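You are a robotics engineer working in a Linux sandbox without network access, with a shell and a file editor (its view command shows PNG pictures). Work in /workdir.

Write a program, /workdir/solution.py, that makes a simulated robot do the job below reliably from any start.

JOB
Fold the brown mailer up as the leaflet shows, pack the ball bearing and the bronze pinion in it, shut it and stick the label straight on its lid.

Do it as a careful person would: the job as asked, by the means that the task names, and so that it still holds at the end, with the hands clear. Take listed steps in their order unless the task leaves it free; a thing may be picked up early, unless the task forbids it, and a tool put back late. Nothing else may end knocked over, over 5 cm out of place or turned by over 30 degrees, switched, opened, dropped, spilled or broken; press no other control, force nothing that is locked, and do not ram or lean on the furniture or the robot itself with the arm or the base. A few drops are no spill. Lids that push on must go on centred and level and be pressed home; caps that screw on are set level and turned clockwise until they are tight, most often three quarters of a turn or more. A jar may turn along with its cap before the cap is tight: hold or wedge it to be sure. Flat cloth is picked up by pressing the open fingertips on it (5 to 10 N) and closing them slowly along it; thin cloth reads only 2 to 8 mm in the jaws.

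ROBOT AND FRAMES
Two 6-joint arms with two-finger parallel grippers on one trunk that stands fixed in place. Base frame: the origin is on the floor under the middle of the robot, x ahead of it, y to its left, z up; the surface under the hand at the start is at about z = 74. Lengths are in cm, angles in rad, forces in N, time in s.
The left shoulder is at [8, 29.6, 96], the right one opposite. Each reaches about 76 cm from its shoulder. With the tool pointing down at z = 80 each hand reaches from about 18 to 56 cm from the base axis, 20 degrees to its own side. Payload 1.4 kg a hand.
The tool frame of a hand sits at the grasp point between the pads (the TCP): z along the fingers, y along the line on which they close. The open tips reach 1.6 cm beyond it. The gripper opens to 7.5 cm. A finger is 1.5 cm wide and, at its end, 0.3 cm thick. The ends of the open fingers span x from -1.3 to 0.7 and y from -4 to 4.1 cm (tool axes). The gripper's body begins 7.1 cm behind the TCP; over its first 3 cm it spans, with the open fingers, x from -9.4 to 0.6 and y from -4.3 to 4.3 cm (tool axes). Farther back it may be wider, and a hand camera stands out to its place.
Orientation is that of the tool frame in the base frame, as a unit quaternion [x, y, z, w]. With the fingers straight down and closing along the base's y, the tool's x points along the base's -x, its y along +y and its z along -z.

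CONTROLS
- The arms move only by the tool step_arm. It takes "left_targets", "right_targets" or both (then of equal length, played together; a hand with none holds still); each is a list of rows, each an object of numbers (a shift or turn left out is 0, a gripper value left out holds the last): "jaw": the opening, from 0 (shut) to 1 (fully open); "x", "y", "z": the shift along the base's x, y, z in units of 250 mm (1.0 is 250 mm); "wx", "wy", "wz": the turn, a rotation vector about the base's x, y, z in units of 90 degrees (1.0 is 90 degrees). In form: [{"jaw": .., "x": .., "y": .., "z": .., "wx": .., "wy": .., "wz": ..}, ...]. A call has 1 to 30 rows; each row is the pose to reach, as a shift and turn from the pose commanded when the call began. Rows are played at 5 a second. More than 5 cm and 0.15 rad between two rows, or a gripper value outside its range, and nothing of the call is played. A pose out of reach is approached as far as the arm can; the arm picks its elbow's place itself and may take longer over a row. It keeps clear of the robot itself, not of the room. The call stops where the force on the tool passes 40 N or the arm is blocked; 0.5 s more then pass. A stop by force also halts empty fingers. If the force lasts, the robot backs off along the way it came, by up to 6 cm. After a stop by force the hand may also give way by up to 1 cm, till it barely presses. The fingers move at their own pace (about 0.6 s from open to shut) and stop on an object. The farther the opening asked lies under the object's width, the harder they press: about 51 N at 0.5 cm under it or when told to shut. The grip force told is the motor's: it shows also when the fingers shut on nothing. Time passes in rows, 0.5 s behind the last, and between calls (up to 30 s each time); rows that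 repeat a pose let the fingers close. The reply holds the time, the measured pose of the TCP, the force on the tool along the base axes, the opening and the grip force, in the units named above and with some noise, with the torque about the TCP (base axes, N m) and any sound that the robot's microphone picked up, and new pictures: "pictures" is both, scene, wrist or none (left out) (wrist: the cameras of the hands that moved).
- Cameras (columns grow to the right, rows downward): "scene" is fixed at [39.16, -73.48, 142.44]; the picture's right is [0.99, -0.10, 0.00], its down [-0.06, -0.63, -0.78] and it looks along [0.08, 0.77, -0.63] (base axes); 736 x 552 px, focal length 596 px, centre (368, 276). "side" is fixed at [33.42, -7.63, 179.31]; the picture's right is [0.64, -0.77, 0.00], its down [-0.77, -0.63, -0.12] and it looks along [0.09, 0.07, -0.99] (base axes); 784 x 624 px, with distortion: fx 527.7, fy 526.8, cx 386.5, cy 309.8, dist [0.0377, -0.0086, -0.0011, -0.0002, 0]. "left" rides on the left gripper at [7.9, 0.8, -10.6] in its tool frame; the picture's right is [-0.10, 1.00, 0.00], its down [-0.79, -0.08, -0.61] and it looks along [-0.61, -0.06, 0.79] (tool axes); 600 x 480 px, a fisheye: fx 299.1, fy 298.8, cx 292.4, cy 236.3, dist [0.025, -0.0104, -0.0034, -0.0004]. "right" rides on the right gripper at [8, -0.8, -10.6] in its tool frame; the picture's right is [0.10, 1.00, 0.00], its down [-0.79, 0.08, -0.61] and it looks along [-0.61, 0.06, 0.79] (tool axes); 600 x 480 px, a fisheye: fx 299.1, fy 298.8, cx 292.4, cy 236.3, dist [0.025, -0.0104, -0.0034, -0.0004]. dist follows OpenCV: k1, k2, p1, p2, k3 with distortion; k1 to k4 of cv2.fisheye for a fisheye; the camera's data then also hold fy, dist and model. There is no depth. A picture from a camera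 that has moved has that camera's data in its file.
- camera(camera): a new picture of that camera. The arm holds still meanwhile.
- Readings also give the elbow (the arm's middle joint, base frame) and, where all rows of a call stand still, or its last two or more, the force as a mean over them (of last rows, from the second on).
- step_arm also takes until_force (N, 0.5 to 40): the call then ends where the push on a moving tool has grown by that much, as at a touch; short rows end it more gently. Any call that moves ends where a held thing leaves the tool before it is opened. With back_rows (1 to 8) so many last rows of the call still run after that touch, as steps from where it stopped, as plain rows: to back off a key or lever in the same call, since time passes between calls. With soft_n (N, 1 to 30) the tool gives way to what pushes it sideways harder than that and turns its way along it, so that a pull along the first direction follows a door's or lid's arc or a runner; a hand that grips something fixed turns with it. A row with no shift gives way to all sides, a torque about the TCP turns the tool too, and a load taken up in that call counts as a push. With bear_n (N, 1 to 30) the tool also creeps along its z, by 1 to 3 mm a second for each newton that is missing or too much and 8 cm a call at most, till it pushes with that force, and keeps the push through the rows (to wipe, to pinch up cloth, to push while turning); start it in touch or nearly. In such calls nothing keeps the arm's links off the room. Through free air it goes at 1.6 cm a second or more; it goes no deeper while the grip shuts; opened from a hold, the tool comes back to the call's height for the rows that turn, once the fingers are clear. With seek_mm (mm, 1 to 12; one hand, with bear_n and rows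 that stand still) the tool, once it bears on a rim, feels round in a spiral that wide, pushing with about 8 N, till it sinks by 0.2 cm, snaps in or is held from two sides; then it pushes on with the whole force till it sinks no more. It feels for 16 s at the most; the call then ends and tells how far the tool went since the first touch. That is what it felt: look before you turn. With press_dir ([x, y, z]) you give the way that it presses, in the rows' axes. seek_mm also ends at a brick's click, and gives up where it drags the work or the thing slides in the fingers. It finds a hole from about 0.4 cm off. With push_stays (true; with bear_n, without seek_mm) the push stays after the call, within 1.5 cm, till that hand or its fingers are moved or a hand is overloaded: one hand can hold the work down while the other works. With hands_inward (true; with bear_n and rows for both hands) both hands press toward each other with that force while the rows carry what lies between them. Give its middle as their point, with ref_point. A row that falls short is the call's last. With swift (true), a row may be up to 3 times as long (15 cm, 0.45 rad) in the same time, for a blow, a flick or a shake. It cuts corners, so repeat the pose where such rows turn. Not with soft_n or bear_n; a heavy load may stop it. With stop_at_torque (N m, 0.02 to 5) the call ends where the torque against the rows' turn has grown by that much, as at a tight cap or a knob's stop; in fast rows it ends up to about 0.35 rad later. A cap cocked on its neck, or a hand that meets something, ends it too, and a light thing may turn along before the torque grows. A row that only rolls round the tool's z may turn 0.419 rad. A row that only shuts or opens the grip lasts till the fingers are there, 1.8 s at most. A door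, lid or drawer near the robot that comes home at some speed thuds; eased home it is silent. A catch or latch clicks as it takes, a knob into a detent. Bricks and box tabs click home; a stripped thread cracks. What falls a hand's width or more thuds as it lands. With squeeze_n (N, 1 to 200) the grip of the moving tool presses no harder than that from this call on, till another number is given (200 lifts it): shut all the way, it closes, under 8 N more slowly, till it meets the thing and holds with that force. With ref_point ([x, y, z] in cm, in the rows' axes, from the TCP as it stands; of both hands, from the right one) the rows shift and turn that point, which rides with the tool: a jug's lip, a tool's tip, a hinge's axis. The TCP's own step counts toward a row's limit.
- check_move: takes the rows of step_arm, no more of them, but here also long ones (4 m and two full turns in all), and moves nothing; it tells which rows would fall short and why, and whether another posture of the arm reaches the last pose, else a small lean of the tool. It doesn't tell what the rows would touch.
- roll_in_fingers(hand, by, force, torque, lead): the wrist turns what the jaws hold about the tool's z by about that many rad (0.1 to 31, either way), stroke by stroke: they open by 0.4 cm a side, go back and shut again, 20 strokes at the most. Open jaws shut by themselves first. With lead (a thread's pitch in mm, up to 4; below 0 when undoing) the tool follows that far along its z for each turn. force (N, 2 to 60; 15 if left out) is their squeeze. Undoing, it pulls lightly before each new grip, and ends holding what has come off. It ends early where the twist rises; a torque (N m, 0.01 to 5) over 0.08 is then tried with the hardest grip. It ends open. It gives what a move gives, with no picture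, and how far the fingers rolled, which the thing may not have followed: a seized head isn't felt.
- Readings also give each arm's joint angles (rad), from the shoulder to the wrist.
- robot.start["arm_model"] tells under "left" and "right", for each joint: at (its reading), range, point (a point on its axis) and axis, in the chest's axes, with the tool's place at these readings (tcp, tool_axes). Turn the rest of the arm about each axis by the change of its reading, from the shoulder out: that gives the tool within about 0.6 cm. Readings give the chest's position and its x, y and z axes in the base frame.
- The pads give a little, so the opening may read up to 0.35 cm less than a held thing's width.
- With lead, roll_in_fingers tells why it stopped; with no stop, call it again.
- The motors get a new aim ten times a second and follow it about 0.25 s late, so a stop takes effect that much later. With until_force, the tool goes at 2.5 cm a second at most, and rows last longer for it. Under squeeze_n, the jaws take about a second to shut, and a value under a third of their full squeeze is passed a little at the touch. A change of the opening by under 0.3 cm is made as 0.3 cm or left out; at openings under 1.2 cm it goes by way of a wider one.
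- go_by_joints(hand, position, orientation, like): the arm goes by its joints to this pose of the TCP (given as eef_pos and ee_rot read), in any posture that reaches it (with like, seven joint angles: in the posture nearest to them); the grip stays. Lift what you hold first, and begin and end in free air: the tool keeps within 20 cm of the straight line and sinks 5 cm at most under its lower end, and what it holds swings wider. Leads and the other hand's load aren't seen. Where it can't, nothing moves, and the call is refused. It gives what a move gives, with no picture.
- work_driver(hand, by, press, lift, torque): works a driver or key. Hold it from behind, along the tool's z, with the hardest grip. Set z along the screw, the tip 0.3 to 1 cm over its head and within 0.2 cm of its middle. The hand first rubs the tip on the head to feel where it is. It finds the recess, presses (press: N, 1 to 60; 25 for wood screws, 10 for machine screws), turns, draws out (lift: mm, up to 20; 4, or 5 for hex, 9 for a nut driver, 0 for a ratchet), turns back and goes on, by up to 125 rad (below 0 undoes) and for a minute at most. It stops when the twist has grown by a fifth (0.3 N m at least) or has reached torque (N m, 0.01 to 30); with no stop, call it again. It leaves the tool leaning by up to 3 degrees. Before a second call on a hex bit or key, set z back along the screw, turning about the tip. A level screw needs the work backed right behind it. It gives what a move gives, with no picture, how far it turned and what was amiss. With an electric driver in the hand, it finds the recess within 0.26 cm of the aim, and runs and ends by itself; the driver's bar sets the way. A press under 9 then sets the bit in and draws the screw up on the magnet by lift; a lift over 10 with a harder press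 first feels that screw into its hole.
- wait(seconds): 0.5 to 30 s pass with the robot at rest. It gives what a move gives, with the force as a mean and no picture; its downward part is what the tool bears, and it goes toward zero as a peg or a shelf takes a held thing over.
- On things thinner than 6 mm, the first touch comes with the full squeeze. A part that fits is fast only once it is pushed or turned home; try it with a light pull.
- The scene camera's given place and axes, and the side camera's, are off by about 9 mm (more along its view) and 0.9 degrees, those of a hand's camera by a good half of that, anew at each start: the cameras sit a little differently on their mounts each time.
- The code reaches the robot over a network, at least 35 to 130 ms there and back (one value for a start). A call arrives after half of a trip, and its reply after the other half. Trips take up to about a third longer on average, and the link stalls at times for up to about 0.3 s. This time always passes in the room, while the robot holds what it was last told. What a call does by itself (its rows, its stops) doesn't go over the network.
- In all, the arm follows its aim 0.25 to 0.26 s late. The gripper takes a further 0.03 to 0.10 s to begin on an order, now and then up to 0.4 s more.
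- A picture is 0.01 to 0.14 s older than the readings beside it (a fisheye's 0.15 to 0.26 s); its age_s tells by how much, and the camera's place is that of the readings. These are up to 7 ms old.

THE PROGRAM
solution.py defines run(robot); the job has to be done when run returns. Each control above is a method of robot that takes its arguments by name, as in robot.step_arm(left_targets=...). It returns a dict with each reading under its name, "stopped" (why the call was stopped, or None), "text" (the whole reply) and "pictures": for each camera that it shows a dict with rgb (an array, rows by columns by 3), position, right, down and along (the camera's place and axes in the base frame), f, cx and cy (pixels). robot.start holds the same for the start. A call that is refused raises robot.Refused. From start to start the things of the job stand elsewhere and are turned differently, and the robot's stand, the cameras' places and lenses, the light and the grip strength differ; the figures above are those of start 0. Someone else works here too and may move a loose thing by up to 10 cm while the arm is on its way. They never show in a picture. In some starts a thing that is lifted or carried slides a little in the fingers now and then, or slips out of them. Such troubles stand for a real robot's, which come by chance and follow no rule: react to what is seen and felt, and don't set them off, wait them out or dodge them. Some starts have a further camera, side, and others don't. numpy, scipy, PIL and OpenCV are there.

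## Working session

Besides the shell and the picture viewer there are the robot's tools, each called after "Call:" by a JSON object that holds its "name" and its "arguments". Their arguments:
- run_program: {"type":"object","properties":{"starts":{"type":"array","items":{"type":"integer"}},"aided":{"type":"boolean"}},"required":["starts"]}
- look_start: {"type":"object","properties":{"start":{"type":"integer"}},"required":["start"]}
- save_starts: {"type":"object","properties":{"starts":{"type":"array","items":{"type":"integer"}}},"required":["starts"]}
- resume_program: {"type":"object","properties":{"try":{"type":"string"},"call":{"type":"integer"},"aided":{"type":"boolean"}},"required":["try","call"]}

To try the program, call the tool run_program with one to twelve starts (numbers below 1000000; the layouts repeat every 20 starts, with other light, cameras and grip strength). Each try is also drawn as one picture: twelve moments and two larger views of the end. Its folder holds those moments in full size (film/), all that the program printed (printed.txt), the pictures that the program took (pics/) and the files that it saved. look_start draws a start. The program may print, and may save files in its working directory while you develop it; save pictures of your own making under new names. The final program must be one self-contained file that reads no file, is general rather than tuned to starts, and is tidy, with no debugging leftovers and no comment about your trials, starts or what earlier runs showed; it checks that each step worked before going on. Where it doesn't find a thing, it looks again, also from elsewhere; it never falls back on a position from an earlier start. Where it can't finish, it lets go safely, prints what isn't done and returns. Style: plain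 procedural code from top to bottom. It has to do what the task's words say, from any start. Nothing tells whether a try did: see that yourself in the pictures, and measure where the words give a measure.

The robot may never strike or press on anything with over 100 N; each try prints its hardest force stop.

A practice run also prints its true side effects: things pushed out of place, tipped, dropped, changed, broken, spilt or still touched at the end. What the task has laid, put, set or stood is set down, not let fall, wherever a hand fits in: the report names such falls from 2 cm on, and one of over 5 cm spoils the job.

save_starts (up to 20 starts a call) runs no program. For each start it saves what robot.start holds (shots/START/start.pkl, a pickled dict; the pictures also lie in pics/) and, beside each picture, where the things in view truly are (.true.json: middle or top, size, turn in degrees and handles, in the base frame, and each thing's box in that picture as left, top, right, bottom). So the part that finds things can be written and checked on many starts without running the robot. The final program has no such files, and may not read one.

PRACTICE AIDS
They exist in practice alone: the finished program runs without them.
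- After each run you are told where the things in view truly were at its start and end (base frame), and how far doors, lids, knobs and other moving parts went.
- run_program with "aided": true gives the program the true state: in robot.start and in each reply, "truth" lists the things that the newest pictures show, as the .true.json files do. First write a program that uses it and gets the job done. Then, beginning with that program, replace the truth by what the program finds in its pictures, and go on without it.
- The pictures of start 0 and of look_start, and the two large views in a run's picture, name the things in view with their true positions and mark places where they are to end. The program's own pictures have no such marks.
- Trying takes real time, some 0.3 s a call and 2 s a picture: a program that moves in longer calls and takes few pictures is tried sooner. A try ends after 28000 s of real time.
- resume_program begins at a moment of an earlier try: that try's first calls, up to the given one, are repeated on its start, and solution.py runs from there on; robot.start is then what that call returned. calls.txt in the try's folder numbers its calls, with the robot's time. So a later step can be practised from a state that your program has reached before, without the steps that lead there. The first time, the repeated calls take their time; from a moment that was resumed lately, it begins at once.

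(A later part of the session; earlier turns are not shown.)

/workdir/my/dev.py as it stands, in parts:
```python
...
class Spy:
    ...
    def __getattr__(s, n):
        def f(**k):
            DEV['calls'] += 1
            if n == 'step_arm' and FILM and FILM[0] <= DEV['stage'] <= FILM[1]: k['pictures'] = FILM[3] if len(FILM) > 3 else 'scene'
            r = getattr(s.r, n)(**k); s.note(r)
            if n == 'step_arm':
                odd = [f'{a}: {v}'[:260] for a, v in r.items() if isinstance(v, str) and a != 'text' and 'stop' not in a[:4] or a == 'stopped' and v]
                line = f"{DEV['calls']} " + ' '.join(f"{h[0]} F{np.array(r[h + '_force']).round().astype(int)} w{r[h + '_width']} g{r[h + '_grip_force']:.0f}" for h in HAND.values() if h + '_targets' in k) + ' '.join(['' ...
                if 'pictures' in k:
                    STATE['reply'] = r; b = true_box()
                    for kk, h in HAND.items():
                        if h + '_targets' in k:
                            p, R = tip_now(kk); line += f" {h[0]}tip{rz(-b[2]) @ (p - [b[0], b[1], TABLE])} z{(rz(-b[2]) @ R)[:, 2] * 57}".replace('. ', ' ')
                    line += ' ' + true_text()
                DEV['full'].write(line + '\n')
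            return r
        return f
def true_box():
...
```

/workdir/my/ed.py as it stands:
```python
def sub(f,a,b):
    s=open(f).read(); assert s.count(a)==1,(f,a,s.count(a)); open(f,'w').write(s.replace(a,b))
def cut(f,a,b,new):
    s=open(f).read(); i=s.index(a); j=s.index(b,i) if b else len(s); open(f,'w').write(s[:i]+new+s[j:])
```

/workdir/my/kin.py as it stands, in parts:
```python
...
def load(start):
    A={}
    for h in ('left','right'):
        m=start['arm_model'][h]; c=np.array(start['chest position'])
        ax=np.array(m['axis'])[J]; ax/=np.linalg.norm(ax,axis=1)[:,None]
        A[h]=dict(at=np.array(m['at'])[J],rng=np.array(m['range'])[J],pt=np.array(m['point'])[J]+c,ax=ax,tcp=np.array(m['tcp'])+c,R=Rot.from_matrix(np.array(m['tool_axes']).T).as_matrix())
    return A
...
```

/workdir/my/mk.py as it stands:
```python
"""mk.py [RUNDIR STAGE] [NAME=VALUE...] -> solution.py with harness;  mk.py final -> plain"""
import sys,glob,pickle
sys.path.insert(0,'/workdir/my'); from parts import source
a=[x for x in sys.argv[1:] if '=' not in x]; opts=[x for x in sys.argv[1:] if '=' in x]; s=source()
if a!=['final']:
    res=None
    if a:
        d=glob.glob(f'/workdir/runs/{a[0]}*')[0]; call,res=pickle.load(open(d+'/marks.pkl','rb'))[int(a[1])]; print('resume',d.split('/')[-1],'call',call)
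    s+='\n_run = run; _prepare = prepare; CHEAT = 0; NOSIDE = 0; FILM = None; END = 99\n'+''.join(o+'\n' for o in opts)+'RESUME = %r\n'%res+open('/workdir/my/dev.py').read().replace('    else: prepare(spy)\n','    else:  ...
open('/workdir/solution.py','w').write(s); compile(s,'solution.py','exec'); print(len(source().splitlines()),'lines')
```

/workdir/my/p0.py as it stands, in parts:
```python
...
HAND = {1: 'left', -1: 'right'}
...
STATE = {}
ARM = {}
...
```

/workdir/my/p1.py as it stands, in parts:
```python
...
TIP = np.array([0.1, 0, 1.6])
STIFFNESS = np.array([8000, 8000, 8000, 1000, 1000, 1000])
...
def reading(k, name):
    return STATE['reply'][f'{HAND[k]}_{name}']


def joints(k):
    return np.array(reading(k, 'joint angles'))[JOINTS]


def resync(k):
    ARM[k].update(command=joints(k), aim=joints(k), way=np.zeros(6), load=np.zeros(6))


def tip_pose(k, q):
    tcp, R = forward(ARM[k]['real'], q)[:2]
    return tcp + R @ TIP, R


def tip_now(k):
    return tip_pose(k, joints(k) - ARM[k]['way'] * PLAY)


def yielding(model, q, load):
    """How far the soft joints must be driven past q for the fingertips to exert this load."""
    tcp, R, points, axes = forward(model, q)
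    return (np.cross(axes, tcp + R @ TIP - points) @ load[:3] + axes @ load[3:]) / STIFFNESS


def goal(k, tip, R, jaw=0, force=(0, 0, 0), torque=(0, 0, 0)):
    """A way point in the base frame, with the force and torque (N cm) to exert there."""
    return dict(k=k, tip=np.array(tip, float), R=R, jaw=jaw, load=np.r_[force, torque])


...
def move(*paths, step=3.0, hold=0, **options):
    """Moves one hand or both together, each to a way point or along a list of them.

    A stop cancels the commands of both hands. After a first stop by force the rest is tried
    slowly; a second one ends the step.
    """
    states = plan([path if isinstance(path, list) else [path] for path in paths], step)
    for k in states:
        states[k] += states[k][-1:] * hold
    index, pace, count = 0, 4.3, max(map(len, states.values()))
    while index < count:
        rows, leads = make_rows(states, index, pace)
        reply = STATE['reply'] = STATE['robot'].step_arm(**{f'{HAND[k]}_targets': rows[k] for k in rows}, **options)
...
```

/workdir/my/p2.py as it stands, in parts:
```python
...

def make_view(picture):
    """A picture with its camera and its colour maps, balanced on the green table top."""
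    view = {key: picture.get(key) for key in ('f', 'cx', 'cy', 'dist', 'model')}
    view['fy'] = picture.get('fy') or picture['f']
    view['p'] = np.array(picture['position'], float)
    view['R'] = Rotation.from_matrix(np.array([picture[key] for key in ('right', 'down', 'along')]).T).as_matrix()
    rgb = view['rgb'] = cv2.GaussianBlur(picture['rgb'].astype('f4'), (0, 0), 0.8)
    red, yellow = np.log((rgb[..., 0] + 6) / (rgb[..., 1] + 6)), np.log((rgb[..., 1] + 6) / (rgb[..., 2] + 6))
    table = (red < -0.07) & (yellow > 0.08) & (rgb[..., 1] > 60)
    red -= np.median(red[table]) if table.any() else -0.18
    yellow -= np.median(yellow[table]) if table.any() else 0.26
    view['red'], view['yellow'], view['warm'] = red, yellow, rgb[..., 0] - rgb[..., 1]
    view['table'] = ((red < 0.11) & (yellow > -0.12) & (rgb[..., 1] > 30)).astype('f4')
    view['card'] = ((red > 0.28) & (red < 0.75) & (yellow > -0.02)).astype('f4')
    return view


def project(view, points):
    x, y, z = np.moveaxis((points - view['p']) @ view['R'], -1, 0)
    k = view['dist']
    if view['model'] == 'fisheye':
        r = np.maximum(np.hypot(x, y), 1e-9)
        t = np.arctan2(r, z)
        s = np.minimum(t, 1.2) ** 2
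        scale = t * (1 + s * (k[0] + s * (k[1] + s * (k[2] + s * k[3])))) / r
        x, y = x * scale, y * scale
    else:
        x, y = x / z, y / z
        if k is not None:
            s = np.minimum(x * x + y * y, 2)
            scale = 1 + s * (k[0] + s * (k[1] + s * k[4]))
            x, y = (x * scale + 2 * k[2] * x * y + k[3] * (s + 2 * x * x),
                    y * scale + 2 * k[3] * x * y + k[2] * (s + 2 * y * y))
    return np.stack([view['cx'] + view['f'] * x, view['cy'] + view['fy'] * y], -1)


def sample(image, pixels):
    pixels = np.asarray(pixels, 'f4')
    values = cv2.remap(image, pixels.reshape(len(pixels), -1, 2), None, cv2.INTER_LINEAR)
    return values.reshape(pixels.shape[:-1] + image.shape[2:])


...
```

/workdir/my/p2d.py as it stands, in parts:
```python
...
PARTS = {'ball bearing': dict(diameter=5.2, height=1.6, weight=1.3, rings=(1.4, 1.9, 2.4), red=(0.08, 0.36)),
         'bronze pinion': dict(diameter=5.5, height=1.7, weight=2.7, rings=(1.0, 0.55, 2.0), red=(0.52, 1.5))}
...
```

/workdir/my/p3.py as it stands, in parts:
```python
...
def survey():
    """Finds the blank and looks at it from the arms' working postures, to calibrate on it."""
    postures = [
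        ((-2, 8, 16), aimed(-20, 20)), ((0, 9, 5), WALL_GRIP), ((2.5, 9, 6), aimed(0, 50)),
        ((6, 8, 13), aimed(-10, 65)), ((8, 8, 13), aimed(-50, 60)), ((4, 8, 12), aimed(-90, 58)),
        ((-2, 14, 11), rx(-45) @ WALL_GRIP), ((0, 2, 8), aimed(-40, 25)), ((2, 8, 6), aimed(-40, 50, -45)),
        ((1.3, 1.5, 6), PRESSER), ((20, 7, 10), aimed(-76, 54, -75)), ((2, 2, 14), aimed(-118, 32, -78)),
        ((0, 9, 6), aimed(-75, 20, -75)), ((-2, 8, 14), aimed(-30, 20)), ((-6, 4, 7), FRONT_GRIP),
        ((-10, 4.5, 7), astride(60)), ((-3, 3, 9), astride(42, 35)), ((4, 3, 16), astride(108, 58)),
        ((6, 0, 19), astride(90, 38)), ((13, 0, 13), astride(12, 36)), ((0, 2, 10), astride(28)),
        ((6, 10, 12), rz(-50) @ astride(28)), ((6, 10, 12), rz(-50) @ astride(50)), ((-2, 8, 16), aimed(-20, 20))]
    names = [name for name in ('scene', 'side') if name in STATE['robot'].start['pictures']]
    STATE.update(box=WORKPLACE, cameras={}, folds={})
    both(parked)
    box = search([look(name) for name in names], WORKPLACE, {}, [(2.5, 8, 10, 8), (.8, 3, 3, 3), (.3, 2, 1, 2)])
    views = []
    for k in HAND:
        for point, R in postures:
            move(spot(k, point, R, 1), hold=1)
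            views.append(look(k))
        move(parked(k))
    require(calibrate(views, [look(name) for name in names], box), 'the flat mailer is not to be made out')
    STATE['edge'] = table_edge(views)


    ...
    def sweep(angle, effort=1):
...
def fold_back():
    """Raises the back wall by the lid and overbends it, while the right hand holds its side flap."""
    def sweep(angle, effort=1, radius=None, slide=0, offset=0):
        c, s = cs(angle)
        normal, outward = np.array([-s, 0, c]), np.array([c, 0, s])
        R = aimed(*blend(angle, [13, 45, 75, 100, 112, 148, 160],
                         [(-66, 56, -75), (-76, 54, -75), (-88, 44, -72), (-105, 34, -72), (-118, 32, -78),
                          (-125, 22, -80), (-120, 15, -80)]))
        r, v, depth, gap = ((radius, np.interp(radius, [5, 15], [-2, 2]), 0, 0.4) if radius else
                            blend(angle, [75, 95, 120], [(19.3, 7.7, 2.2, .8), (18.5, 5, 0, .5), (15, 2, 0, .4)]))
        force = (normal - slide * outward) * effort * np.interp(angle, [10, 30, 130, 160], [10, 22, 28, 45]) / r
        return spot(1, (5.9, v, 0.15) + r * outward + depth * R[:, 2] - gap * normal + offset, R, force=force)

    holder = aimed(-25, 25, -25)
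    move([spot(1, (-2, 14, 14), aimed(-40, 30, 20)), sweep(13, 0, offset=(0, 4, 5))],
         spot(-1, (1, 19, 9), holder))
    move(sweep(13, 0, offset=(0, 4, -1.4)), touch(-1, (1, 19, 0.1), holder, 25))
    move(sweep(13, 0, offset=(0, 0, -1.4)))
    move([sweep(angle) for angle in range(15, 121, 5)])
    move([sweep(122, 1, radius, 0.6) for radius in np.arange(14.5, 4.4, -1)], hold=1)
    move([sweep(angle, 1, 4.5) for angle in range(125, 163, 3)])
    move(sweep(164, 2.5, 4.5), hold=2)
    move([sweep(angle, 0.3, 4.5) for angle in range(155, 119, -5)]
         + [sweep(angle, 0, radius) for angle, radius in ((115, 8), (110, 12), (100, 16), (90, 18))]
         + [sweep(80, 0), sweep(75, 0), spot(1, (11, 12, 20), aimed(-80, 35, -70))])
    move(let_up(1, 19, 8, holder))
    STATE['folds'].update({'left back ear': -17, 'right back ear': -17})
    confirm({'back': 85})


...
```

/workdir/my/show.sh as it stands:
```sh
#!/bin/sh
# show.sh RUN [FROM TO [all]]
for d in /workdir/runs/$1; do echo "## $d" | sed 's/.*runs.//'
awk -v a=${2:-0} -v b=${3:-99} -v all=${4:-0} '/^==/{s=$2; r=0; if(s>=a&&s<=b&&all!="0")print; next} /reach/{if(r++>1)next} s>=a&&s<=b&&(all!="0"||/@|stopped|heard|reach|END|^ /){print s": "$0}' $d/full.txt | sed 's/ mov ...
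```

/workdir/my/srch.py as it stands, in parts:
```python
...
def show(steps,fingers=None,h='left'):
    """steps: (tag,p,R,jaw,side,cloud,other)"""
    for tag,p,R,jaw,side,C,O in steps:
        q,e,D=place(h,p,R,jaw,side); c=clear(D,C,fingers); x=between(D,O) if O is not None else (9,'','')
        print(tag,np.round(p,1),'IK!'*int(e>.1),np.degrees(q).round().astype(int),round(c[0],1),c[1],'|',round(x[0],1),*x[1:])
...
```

```bash
cd /workdir/my; dmesg 2>/dev/null | grep -i -c "killed process"; grep -n "view\['\(rgb\|red\|yellow\|warm\|table\|card\)'\]\|'warm'" p*.py | cut -c1-170; sh show.sh 074_start0 0 5 | cut -c1-200; sh show.sh 074_start0 5 5 all | head -24
```

```text
0
p2.py:73:    rgb = view['rgb'] = cv2.GaussianBlur(picture['rgb'].astype('f4'), (0, 0), 0.8)
p2.py:78:    view['red'], view['yellow'], view['warm'] = red, yellow, rgb[..., 0] - rgb[..., 1]
p2.py:79:    view['table'] = ((red < 0.11) & (yellow > -0.12) & (rgb[..., 1] > 30)).astype('f4')
p2.py:80:    view['card'] = ((red > 0.28) & (red < 0.75) & (yellow > -0.02)).astype('f4')
p2.py:110:    mask = np.zeros(view['red'].shape, np.uint8)
p2.py:156:    warm, card, table = (sample(view[key], line) for key in ('warm', 'card', 'table'))
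p2.py:198:        return sum(sample(0.5 * view['card'] - view['table'], project(view, points)).mean(1) for view in views)
p2c.py:47:    return sum((silhouette(view, placed) * (view['card'] - view['table'])).sum()
p2c.py:69:        top = sample(view['table'], pixels)
p2c.py:70:        off = (1 - top - sample(view['card'], pixels)) * (sample(view['rgb'][..., 1], pixels) > 30)
p2d.py:12:    part, light = PARTS[name], np.log(view['rgb'].mean(2) + 6)
p2d.py:13:    tint = ((view['red'] > part['red'][0]) & (view['red'] < part['red'][1])).astype('f4')
p2d.py:23:        if sample(view['table'], project(view, 3.6 * CIRCLE + [*pose[:2], floor])).mean() < 0.6:
p2d.py:37:    blues = [np.log(view['rgb'][..., 2] + 6) for view in views]
074_start0
1: @105 box [ 41.9 3.1 -29.9] n444 ERR [-0. 0. 0.1] [ 41.9 3.1 -29.9] t0 | 
1: @112 box [ 37.8 3.4 -10.7] n385 ERR [-0.1 0.1 0.2] [ 37.9 3.3 -10.9] t0 | 
1: @119 box [37.5 4.2 -0.5] n347 ERR [-0.1 0. 0.4] [37.6 4.1 -0.9] t0 | 
1: @128 box [37.5 4.2 -0.6] n262 ERR [-0.2 0.1 0.3] [37.7 4.1 -0.9] t15 BA=14 | BA:-0/14
1: gains BA[ 0 -39 -85 -126]
2: @139 box [37.5 4.3 -0.8] n470 ERR [0. 0.1 0.1] [37.5 4.1 -0.9] t0 rfe=-39 lfe=-39 FR=89 | 
2: gains FR[-177 -166 -162 -146]
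3: 142 l F[ 2 -1 -1] w0.0 g0 stopped: stopped in row 2 (left hand): the force on the tool passed its limit at 40 N (the readings are from after the stop); the commanded p
3: @152 box [37.5 4.1 -0.7] n315 ERR [0. 0. 0.2] [37.5 4.1 -0.9] t0 rbe=-18 BA=86 lbe=-18 | 
3: gains BA[-999 -923 -749 -470]
4: @170 box [36.9 4.2 -2.3] n371 ERR [ 0. 0. -0.4] [36.9 4.1 -1.9] t0 rbe=-15 lfe=87 FR=86 BA=71 lbe=91 | 
4: gains lbe[-53 -29 -3 0] lfe[-33 -18 -2 -1]
5: @188 box [36.8 4.2 -1.7] n319 ERR [0. 0.1 0.2] [36.8 4.1 -1.9] t0 rfe=88 rbe=1 | 
5: gains rbe[15 31 2 0] rfe[-33 -20 -1 -1]
5: FAILED RuntimeError('the right back ear did not stay folded')
5: @195 box [36.9 4.2 -1.6] n456 ERR [0.1 0.1 0.3] [36.8 4.1 -1.9] t0 | 
5: @213 box [36.8 4.3 -1.2] n325 ERR [ 0. 0.1 -0.3] [36.8 4.1 -0.9] t0 | 
5: gains rbe[31 7 0 0] rfe[0 0 0 0]
5: FAILED RuntimeError('the right back ear did not stay folded')
5: @220 box [36.8 4.2 -1.2] n411 ERR [ 0.1 0.1 -0.3] [36.8 4.1 -0.9] t0 | 
5: @238 box [36.8 4.3 -0.9] n316 ERR [ 0.1 0.1 -0. ] [36.7 4.1 -0.9] t0 | 
5: gains rbe[31 7 0 0] rfe[0 0 0 0]
5: FAILED RuntimeError('the right back ear did not stay folded')
5: @245 box [36.8 4.2 -0.8] n445 ERR [0.1 0.1 0.1] [36.7 4.1 -0.9] t0 | 
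5: END [36.7 4.1 -0.9] t0 
074_start0
== 5 fold the right ears @ 170
5: 171 l F[0 0 2] w4.57 g0
5: 172 l F[0 0 1] w0.22 g51
5: 173 l F[ 0 -2 13] w0.22 g51
5: 174 r F[4 1 0] w0.0 g36
5: 175 r F[1 0 0] w0.0 g36
5: 176 r F[-1 -2 2] w0.0 g35
5: 177 r F[ 1 0 -2] w0.0 g36
5: 178 r F[1 1 2] w0.0 g36
5: 179 r F[-2 -3 0] w4.12 g0
5: 180 r F[ 1 0 -2] w1.45 g0
5: 181 r F[2 2 0] w4.28 g0
5: 182 r F[ 0 1 -2] w4.58 g0
5: 183 l F[0 1 4] w0.22 g51
5: 184 l F[0 0 0] w3.72 g0
5: 185 l F[-3 -1 -2] w3.72 g0
5: @188 box [36.8 4.2 -1.7] n319 ERR [0. 0.1 0.2] [36.8 4.1 -1.9] t0 rfe=88 rbe=1 | 
5: gains rbe[15 31 2 0] rfe[-33 -20 -1 -1]
5: FAILED RuntimeError('the right back ear did not stay folded')
5: 189 l F[1 1 0] w4.82 g0
5: 190 l F[0 1 0] w7.5 g0
5: 191 r F[2 0 0] w5.68 g0
5: 192 r F[-2 1 -2] w7.48 g0
```

```bash
cd /workdir/my; python3 - <<'E'
from ed import *
cut('p2.py','def make_view(picture):','def project(','''def tints(rgb):
    """How much redder and how much yellower each pixel is than the green table top."""
    r, g, b = np.moveaxis(np.log(np.float32(rgb) + 6), -1, 0)
    table = (r - g < -0.07) & (g - b > 0.08) & (rgb[..., 1] > 60)
    return [tint - (np.median(tint[table]) if table.any() else usual) for tint, usual in ((r - g, -.18), (g - b, .26))]


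def make_view(picture):
    """A picture with its camera and with masks of the table top and of brown card."""
    view = {key: picture.get(key) for key in ('f', 'cx', 'cy', 'dist', 'model')}
    view['fy'] = picture.get('fy') or picture['f']
    view['p'] = np.array(picture['position'], float)
    view['R'] = Rotation.from_matrix(np.array([picture[key] for key in ('right', 'down', 'along')]).T).as_matrix()
    rgb = view['rgb'] = cv2.GaussianBlur(np.uint8(picture['rgb']), (0, 0), 0.8)
    red, yellow = tints(rgb)
    view['table'] = (red < 0.11) & (yellow > -0.12) & (rgb[..., 1] > 30)
    view['card'] = (red > 0.28) & (red < 0.75) & (yellow > -0.02)
    return view


''')
sub('p2.py',"cv2.remap(image, pixels","cv2.remap(np.asarray(image, 'f4'), pixels")
sub('p2.py',"view['red'].shape","view['card'].shape")
sub('p2.py',"""    warm, card, table = (sample(view[key], line) for key in ('warm', 'card', 'table'))
""","""    rgb, card, table = (sample(view[key], line) for key in ('rgb', 'card', 'table'))
    warm = rgb[..., 0] - rgb[..., 1]
""")
sub('p2.py',"""        return sum(sample(0.5 * view['card'] - view['table'], project(view, points)).mean(1) for view in views)

""","""        return sum(sample(merit, project(view, points)).mean(1) for view, merit in zip(views, merits))

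    merits = [np.float32(0.5 * view['card'] - view['table']) for view in views]
""")
sub('p2c.py',"(view['card'] - view['table'])","(np.int8(view['card']) - view['table'])")
sub('p2d.py',"""    part, light = PARTS[name], np.log(view['rgb'].mean(2) + 6)
    tint = ((view['red'] > part['red'][0]) & (view['red'] < part['red'][1])).astype('f4')
""","""    part, light, red = PARTS[name], np.log(view['rgb'].mean(2) + 6), tints(view['rgb'])[0]
    tint = (red > part['red'][0]) & (red < part['red'][1])
""")
sub('p2d.py',"np.log(view['rgb'][..., 2] + 6)","np.log(np.float32(view['rgb'][..., 2]) + 6)")
E
python3 -c "
import pickle;s=pickle.load(open('../shots/0/start.pkl','rb'));print(s['pictures']['left']['rgb'].dtype)"
for s in 0 8 14 15 19 23; do grep calibrated ../runs/074_start$s/full.txt | sed 's/  */ /g'; done; python3 mk.py 074_start0 5 END=6 'FILM=(5,5,4,"both")' NOSIDE=2 'STEPS[5]=("right ears",1,fold_ears,-1)'
```

```text
uint8
calibrated True [ 41.9 3.1 -29.9] gauge [-0.2 -0.8 -0.9] ['scene'] [ 0.8 1.1 -0.2 -0.3 -0.4 -0.1 0.1 -0.2 -0.1 0.3 -1. -0. 0.1 -0.3 0.3 -0.1 -0.3 0.1] [-1.3 1. 0.2 1.2 -0.3 -3.3 -0.1 0.2 0. -0.2 -0.8 -0. 0.4 0.1 -0.4 -0.1 -0.4 -0.1]
calibrated True [ 45.3 4.5 -17.2] gauge [ 0.3 -0.3 -0.2] ['scene', 'side'] [ 0.4 0.8 0.4 -1.5 0.5 -2.7 0. -0.4 -0.1 0.1 -1. -0. 0.1 -0.2 -0.7 0.2 -0.3 0.1] [-0.1 0.7 -0.8 0.3 0.9 -4.3 -0. 0.4 -0.1 -0.3 -0.2 0. 0.3 0.1 0.1 0.2 0.1 -0.1]
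calibrated True [42.8 3.7 14.7] gauge [-0.4 0.7 0.7] ['scene'] [-1.2 0.8 -0.2 2.4 -1.5 -2.2 0. 0.2 -0.2 0.3 -0.6 0. -0.1 0.1 0.2 0.1 -0.2 -0. ] [ 0.5 0.4 0. -0.3 -2.1 1.5 -0. -0.2 -0.1 -0.5 -0.6 0. 0.1 -0.5 -0.3 -0.6 -0.8 0.1]
calibrated True [44.7 -1.3 16.3] gauge [ 0.8 -0.4 -0.7] ['scene'] [ 0.5 0.7 -0.6 -2.2 -0.4 -1.2 -0. 0. 0. 0.4 -0.4 -0. 0.1 -0.3 0.3 0. 0. 0.1] [-0.8 0.7 -0. -1.1 -0.9 0.5 0. -0. -0.2 -0.4 -1. -0. 0.9 -0.2 -1. 0.3 -0.5 0. ]
calibrated True [42.3 4. -8.3] gauge [-0.4 -0.2 -0.3] ['scene'] [-0.1 0.9 0.6 0.1 -0.8 3.8 0. 0.2 -0. 0.2 -1. -0. 0.1 -0.2 0.2 0. 0. -0. ] [-0.5 0.8 -0.1 1.1 -1.4 0.3 -0. -0.2 -0.1 -0.5 -0.7 -0. 0.5 0. 0.2 0.6 -0.2 -0. ]
calibrated True [ 43.6 1.4 -17.9] gauge [-0.2 -0.4 0.1] ['scene', 'side'] [-1.2 0.7 0.1 0.7 -4.5 0.6 0.1 0.2 -0.1 0.2 -0.6 0. 0.1 -0.1 0.1 0.4 -0.2 0. ] [-0.3 0.4 0.3 0.2 -0.5 -0.9 -0.1 -0.2 -0. -0.4 -0.6 0. -0.1 -0. 0. -0.4 -0.1 0. ]
resume 074_start0 call 170
1363 lines
```

Call:
{"name": "resume_program", "arguments": {"try": "074_start0", "call": 170, "aided": true}}

```text
start 0: the program ran to its end; ended at 523 s after 52 calls; force stops 1, the hardest at 40 N; side effects: none; picture: runs/075_start0/film.png
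truly, at the start (base frame, cm): brown mailer middle [42.1, 3.9, 74.1], turned -119.0 degrees; ball bearing middle [45.0, 33.3, 76.0], turned -90.0 degrees; brown mailer inside top [42.4, 3.7, 74.3], turned -119.0 degrees; bronze pinion middle [55.0, 33.3, 76.0], turned -90.0 degrees; label middle [47.6, -33.5, 81.5], turned -54.0 degrees; brown mailer right wall top middle [34.5, -9.9, 74.1], turned to 0.0 degrees (shut 90.0, open 0.0); brown mailer right outer wall middle [36.1, -7.0, 74.1], turned to -0.0 degrees (shut 90.0, open 0.0); brown mailer right inner wall middle [32.8, -12.8, 74.1], turned to 0.0 degrees (shut 90.0, open 0.0); brown mailer right front ear middle [28.7, -2.0, 74.1], turned to -0.0 degrees (shut 90.0, open 0.0); brown mailer right back ear middle [44.2, -10.5, 74.1], turned to 0.0 degrees (shut 90.0, open 0.0); brown mailer left front ear middle [40.0, 18.3, 74.1], turned to -0.0 degrees (shut 90.0, open 0.0); brown mailer front wall middle [34.3, 8.2, 74.1], turned to 0.0 degrees (shut 90.0, open 0.0); brown mailer back wall middle [49.9, -0.4, 74.1], turned to -0.0 degrees (shut 90.0, open 0.0); brown mailer right lid wing middle [52.7, -13.9, 74.1], turned to 0.0 degrees (shut 90.0, open 0.0); brown mailer left outer wall middle [48.1, 14.8, 74.1], turned to -0.0 degrees (shut 90.0, open 0.0); brown mailer left wall top middle [49.7, 17.7, 74.1], turned to 0.0 degrees (shut 90.0, open 0.0)
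truly, at the end (base frame, cm): brown mailer middle [37.2, 4.9, 74.1], turned -91.0 degrees; ball bearing middle [45.0, 33.3, 76.0], turned -90.0 degrees; brown mailer inside top [37.6, 4.9, 74.3], turned -91.0 degrees; bronze pinion middle [55.0, 33.3, 76.0], turned -90.0 degrees; label middle [47.6, -33.5, 81.5], turned -54.0 degrees; brown mailer left lid wing middle [46.9, 15.2, 85.5], turned to 0.0 degrees (shut 90.0, open 0.0); brown mailer left inner wall middle [37.4, 24.0, 74.2], turned to -0.2 degrees (shut 90.0, open 0.0); brown mailer left wall top middle [37.4, 20.7, 74.2], turned to -0.1 degrees (shut 90.0, open 0.0); brown mailer right inner wall middle [36.9, -14.2, 74.2], turned to 0.3 degrees (shut 90.0, open 0.0); label feeder middle [51.2, -30.8, 77.7], turned -54.0 degrees; brown mailer left front ear middle [33.8, 14.1, 77.2], turned to 87.3 degrees (shut 90.0, open 0.0); brown mailer left outer wall middle [37.3, 17.3, 74.2], turned to 0.1 degrees (shut 90.0, open 0.0); brown mailer right lid wing middle [46.6, -5.7, 85.5], turned to 0.1 degrees (shut 90.0, open 0.0); brown mailer left back ear middle [41.6, 13.8, 77.7], turned to 90.9 degrees (shut 90.0, open 0.0); brown mailer right wall top middle [37.0, -10.9, 74.2], turned to 0.0 degrees (shut 90.0, open 0.0); parts board middle [50.0, 33.3, 74.6], turned -90.0 degrees
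truly, parts that move: brown mailer right wall top turns from 90 (shut) to 0 (open) degrees: 0 at the start, -0.3 to 0 on the way, 0 at the end; brown mailer right outer wall turns from 90 (shut) to 0 (open) degrees: -0 at the start, -0.6 to 2.3 on the way, 0 at the end; brown mailer right inner wall turns from 90 (shut) to 0 (open) degrees: 0 at the start, 0 to 0.4 on the way, 0.3 at the end; brown mailer right front ear turns from 90 (shut) to 0 (open) degrees: -0 at the start, -77.4 to 165.2 on the way, 87.7 at the end; brown mailer right back ear turns from 90 (shut) to 0 (open) degrees: 0 at the start, -32.1 to 4.3 on the way, 1.5 at the end; brown mailer left front ear turns from 90 (shut) to 0 (open) degrees: -0 at the start, -77.4 to 163.8 on the way, 87.3 at the end; brown mailer front wall turns from 90 (shut) to 0 (open) degrees: 0 at the start, 0 to 161 on the way, 86 at the end; brown mailer back wall turns from 90 (shut) to 0 (open) degrees: -0 at the start, -0 to 150.6 on the way, 72 at the end
Could not right ears: the right back ear did not stay folded.
Not done: right ears, raise the left wall, fold the left wall, raise the right wall, fold the right wall, pack the ball bearing, pack the bronze pinion, crease the wings, fold the wings, fold the tuck flap, shut the lid, peel the label, stick the label on
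```

```bash
cd /workdir/my; sed 's/  */ /g' ../runs/075_start0/full.txt | sed -n '9,26p' | cut -c1-150; cat mont.py; ls ../runs/075_start0/pics | grep right.png | head -20 | tr '\n' ' '
```

```text
178 r F[-3 -1 0] w1.68 g0 rtip[ 3.6 -16.7 12 ] z[ -1.7 28.1 -49.6] [36.9 4.1 -1.9] t0 
179 r F[-1 0 0] w0.5 g0 rtip[ 7.8 -16.7 11.4] z[ -6.1 26.2 -50.2] [36.9 4.1 -1.9] t0 
180 r F[-6 -1 1] w0.0 g39 rtip[ 10.1 -13.6 0.4] z[ -9.2 25.4 -50.2] [36.9 4.1 -1.9] t0 
181 r F[ 5 1 -1] w0.0 g39 rtip[ 6.7 -14.2 0.7] z[ -4.2 34.9 -44.9] [36.9 4.1 -1.9] t0 rbe=4
182 r F[ 2 0 -3] w0.0 g40 rtip[ 2.4 -13.3 0.4] z[ 11.9 40.5 -38.3] [36.9 4.1 -1.9] t0 rbe=2
183 r F[ 2 0 -2] w0.0 g39 rtip[ 0.9 -11.7 0.8] z[ 24.4 34.9 -37.8] [36.9 4.1 -1.9] t0 
184 r F[ 1 0 -3] w0.0 g40 rtip[ 1.1 -8.2 1.6] z[ 37.9 21.6 -36.6] [36.9 4.1 -1.9] t0 
185 r F[-1 -3 1] w0.0 g40 rtip[ 2.9 -5.6 1.7] z[ 40.4 17.3 -36.3] [36.9 4.1 -1.9] t0 
186 r F[-1 -2 2] w0.0 g39 rtip[ 4.6 -4.9 1.8] z[ 41.9 8.7 -37.6] [36.9 4.1 -1.9] t0 
187 r F[ 1 2 -2] w0.0 g39 rtip[ 0.8 -9.1 0.7] z[ 38.3 17.4 -38.5] [36.9 4.1 -1.9] t0 
188 r F[-2 0 1] w0.0 g39 rtip[ 0.8 -11.2 0.5] z[ 30.6 28.8 -38.5] [36.9 4.1 -1.9] t0 
189 r F[-2 -1 -1] w0.0 g39 rtip[ 1 -12.8 3.8] z[ 24.6 28.9 -42.5] [36.9 4.1 -1.9] t0 
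190 r F[-2 -2 -2] w0.0 g39 rtip[ 0.1 -14.6 8.1] z[ 24.1 19.4 -47.9] [36.9 4.1 -1.9] t0 
191 r F[ 3 1 -1] w0.0 g39 rtip[ -4.1 -13.1 8 ] z[ 18.2 26.6 -47 ] [36.9 4.1 -1.9] t0 
192 r F[ 3 1 -1] w0.0 g39 rtip[ -8.2 -11.6 8.1] z[ 10 30.6 -47 ] [36.9 4.1 -1.9] t0 
193 r F[2 0 2] w0.0 g39 rtip[-11.4 -10.6 2.1] z[ 2.9 30.9 -47.8] [36.9 4.1 -1.9] t0 
194 r F[-4 -1 0] w0.0 g40 rtip[ -8.8 -12.4 2.1] z[ 4 30.1 -48.3] [36.9 4.1 -1.9] t0 rfe=-25
195 r F[-2 -2 0] w1.0 g0 rtip[ -6.7 -12.6 2.2] z[ 4.3 30.9 -47.7] [36.9 4.1 -1.9] t0 rfe=12
#!/usr/bin/env python3
"""mont.py RUN CAM [sel] [cols] [scale] [crop x0,y0,x1,y1] [gamma] -> my/a.png ; RUN = number or 'last'; CAM regex; sel python slice or list"""
import sys,glob,os,re,cv2,numpy as np
out='/workdir/my/a.png'
if os.path.exists(out): os.remove(out)
a=sys.argv[1:]+[None]*7
runs=sorted(glob.glob('/workdir/runs/*'),key=lambda p:int(os.path.basename(p).split('_')[0]))
run=glob.glob("/workdir/runs/"+a[0]+"*")[0] if "_" in a[0] else runs[int(a[0].replace('last','-1'))] if a[0][0] in 'l-' else [r for r in runs if int(os.path.basename(r).split('_')[0])==int(a[0])][0]
if a[1]=='film': fs=sorted(glob.glob(run+'/film/*.png'))
elif a[1].startswith('own'): fs=sorted(f for f in glob.glob(run+'/**/*.jpg',recursive=True) if re.search(a[1][3:],os.path.basename(f)))
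else: fs=sorted(f for f in glob.glob(run+'/pics/*.png') if re.search(a[1],os.path.basename(f)))
print(run,len(fs))
if a[2] and a[2]!='-':
    fs=eval('fs[%s]'%a[2]) if ':' in a[2] else [fs[int(k)] for k in a[2].split(',')]
cols=int(a[3] or 3); sc=float(a[4] or 1); g=float(a[6] or 1)
ims=[]
for f in fs:
    im=cv2.imread(f)
    if re.search('pics/.*(left|right)',f): im=im[::-1,::-1].copy()
    if a[5] and a[5]!='-':
        x0,y0,x1,y1=map(int,a[5].split(',')); im=im[y0:y1,x0:x1]
    im=cv2.resize(im,None,fx=sc,fy=sc,interpolation=cv2.INTER_CUBIC if sc>1 else cv2.INTER_AREA)
    im=(255*(im/255.)**g).astype(np.uint8)
    cv2.putText(im,os.path.basename(f)[:-4],(4,16),0,.5,(0,255,255),1); ims.append(im)
H=max(i.shape[0] for i in ims); W=max(i.shape[1] for i in ims)
M=np.zeros((H*((len(ims)+cols-1)//cols),W*cols,3),np.uint8)
for k,im in enumerate(ims): M[k//cols*H:k//cols*H+im.shape[0],k%cols*W:k%cols*W+im.shape[1]]=im
cv2.imwrite(out,M); print(M.shape)
201_right.png 208_right.png 209_right.png 210_right.png 211_right.png 212_right.png 213_right.png 214_right.png 215_right.png 216_right.png 217_right.png 218_right.png 219_right.png 220_right.png 221_right.png 222_right.png 223_right.png 224_right.png 225_right.png 226_right.png 
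```

```bash
cd /workdir/runs; grep -A7 "^140 " 074_start0/full.txt | cut -c1-420; grep -h "stopped" 06[0-9]_*/full.txt 07*/full.txt | grep -v "left the tool" | cut -c1-330 | head -12; grep -l "passed its limit" 0[5-7]*/full.txt
```

```text
140 l F[-8 -1  0] w0.0 g39 r F[2 1 0] w0.0 g35
141 l F[-5  0  1] w0.0 g40 r F[ 0  0 24] w0.0 g34
142 l F[ 2 -1 -1] w0.0 g0 stopped: stopped in row 2 (left hand): the force on the tool passed its limit at 40 N (the readings are from after the stop); the commanded pose is now the measured one
143 l F[ 3  0 -1] w0.0 g0 r F[-2 -1 33] w0.0 g35
144 l F[ 5 -1  1] w0.0 g0
145 l F[-2  2  6] w0.02 g1
146 l F[ 4  0 14] w0.0 g0
147 l F[ 7  1 27] w0.0 g0
219 l F[0 1 1] w1.56 stopped: stopped in row 2 (left hand): the force on the tool passed its limit at 81 N (the readings are from after the s stops so far: 1, the hardest at 81 N stopped in row 2 (left hand): the force on the tool passed its limit at 81 N (the readings are from after the stop); the
227 l F[-1  1  8] w0.95 g29 stopped: stopped in row 5 (left hand): the force on the tool passed its limit at 42 N (the readings are from after the s stops so far: 1, the hardest at 42 N stopped in row 5 (left hand): the force on the tool passed its limit at 42 N (the readings are from after the stop); the ltip[2.4 8.7 2.3] z[ 46
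228 r F[0 0 3] w2.28 g0 stopped: stopped in row 1 (right hand): the force on the tool passed its limit at 40 N (the readings are from after the stop); the commanded pose is now the measured one
196 r F[0 0 0] w2.23 g0 stopped: stopped in row 2 (right hand): the force on the tool passed its limit at 40 N (the readings are from after the stop); the commanded pose is now the measured one
569 l F[ 3 -8 -6] w1.08 g0 stopped: stopped in row 3 (right hand): the force on the tool passed its limit at 48 N (the readings are from after the stop); the commanded pose is now the measured one the right forearm leant on something, up to 28 N: 
570 l F[0 1 0] w1.1 g0 r F[0 0 0] w2.29 g0 stopped: stopped in row 4 (right hand): the arm was blocked (arm near the robot's body); the commanded pose is now the measured one
  FAILED RuntimeError("the arm stopped (stopped in row 4 (right hand): the arm was blocked (arm near the robot's body); the commanded pose is now the measured one)")
579 r F[1 1 0] w3.99 g0 stopped: stopped in row 1 (right hand): the arm was blocked (arm near the robot's body); the commanded pose is now the measured one right hand out of reach, approached as far as the arm can: row 1 (row 1: the arm would meet the robot's body; short by 2.4 cm and 0.105 rad)
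142 l F[ 2 -1 -1] w0.0 g0 stopped: stopped in row 2 (left hand): the force on the tool passed its limit at 40 N (the readings are from after the stop); the commanded pose is now the measured one
056_start2/full.txt
060_start13/full.txt
062_start7/full.txt
064_start11/full.txt
064_start16/full.txt
071_start3/full.txt
074_start0/full.txt
```

```bash
cd /workdir/my; python3 - <<'E'
from ed import *
sub('p1.py','''def goal(k, tip''','''def effort_share(k):
    """How much of the effort that a hand's command calls for its motors show."""
    lead = ARM[k]['command'] - joints(k)
    load = -np.r_[reading(k, 'force'), np.multiply(reading(k, 'ft_torque'), 100)]
    return yielding(ARM[k]['real'], joints(k), load) * STIFFNESS @ lead / (lead * STIFFNESS @ lead + 1e-9)


def goal(k, tip''')
sub('p1.py','''            for k in HAND:
                states.setdefault(k, [dict(ARM[k])] * count)
                resync(k)
''','''            for k in HAND:
                if k in states or effort_share(k) < 0.5:
                    states.setdefault(k, [dict(ARM[k])] * count)
                    resync(k)
''')
sub('p1.py','''    A stop cancels the commands of both hands. After a first stop by force the rest is tried
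    slowly; a second one ends the step.''','''    A stop may cancel the idle hand's command too. After a first stop by force the rest is tried
    slowly; a second one ends the step.''')
sub('p3.py',"    move(sweep(13, 0, offset=(0, 0, -1.4)))","    move(sweep(13, 0, offset=(0, 0, -1.4)), step=0.8)")
sub('dev.py',"""                if 'pictures' in k:
""","""                STATE['reply'] = r
                for kk, h in HAND.items():
                    if h + '_targets' not in k:
                        q = joints(kk); est = q + yielding(ARM[kk]['real'], q, -np.r_[reading(kk, 'force'), np.multiply(reading(kk, 'ft_torque'), 100) - np.cross(tip_now(kk)[1] @ TIP, reading(kk, 'force'))])
                        d = tip_pose(kk, est)[0] - tip_pose(kk, ARM[kk]['command'])[0]; lead = np.linalg.norm(tip_pose(kk, q)[0] - tip_pose(kk, ARM[kk]['command'])[0])
                        line = line.replace(' ', f' <{h[0]} {effort_share(kk):.1f} {lead:.1f} {np.linalg.norm(d):.1f}> ', 1)
                if 'pictures' in k:
""")
E
python3 mk.py NOSIDE=2; python3 dry2.py 6 "usecal(2)"; sh show.sh '074_start[128]*' | grep -E "^074|stopped|reach|FAILED|inbox" | cut -c1-170
```

```text
1371 lines
1 crease the back wall right table -6.5 58 plate
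2 fold the front wall right table -3.9 64 plate
9 fold the right wall right table -0.6 164 plate
16 peel the label right feeder 0.6 236 fm row 0 [ 45.7 -29.1  82.9] [ 52.6 -25.8  77.7]
calls 258
074_start10
074_start12
074_start14
17: @409 label [42.7 -1.3 80.2 10.7] s0.82 true [42.6 -1.3 80.2 11.7] tilt 2 inbox [-0.3 -2.3 6.2] -1.9
074_start15
17: @392 label [41.1 1.4 80.2 0.4] s0.79 true [40.9 1.3 80.2 1.3] tilt 2 inbox [-0.4 -2.3 6.2] -1.5
074_start17
074_start18
074_start19
```

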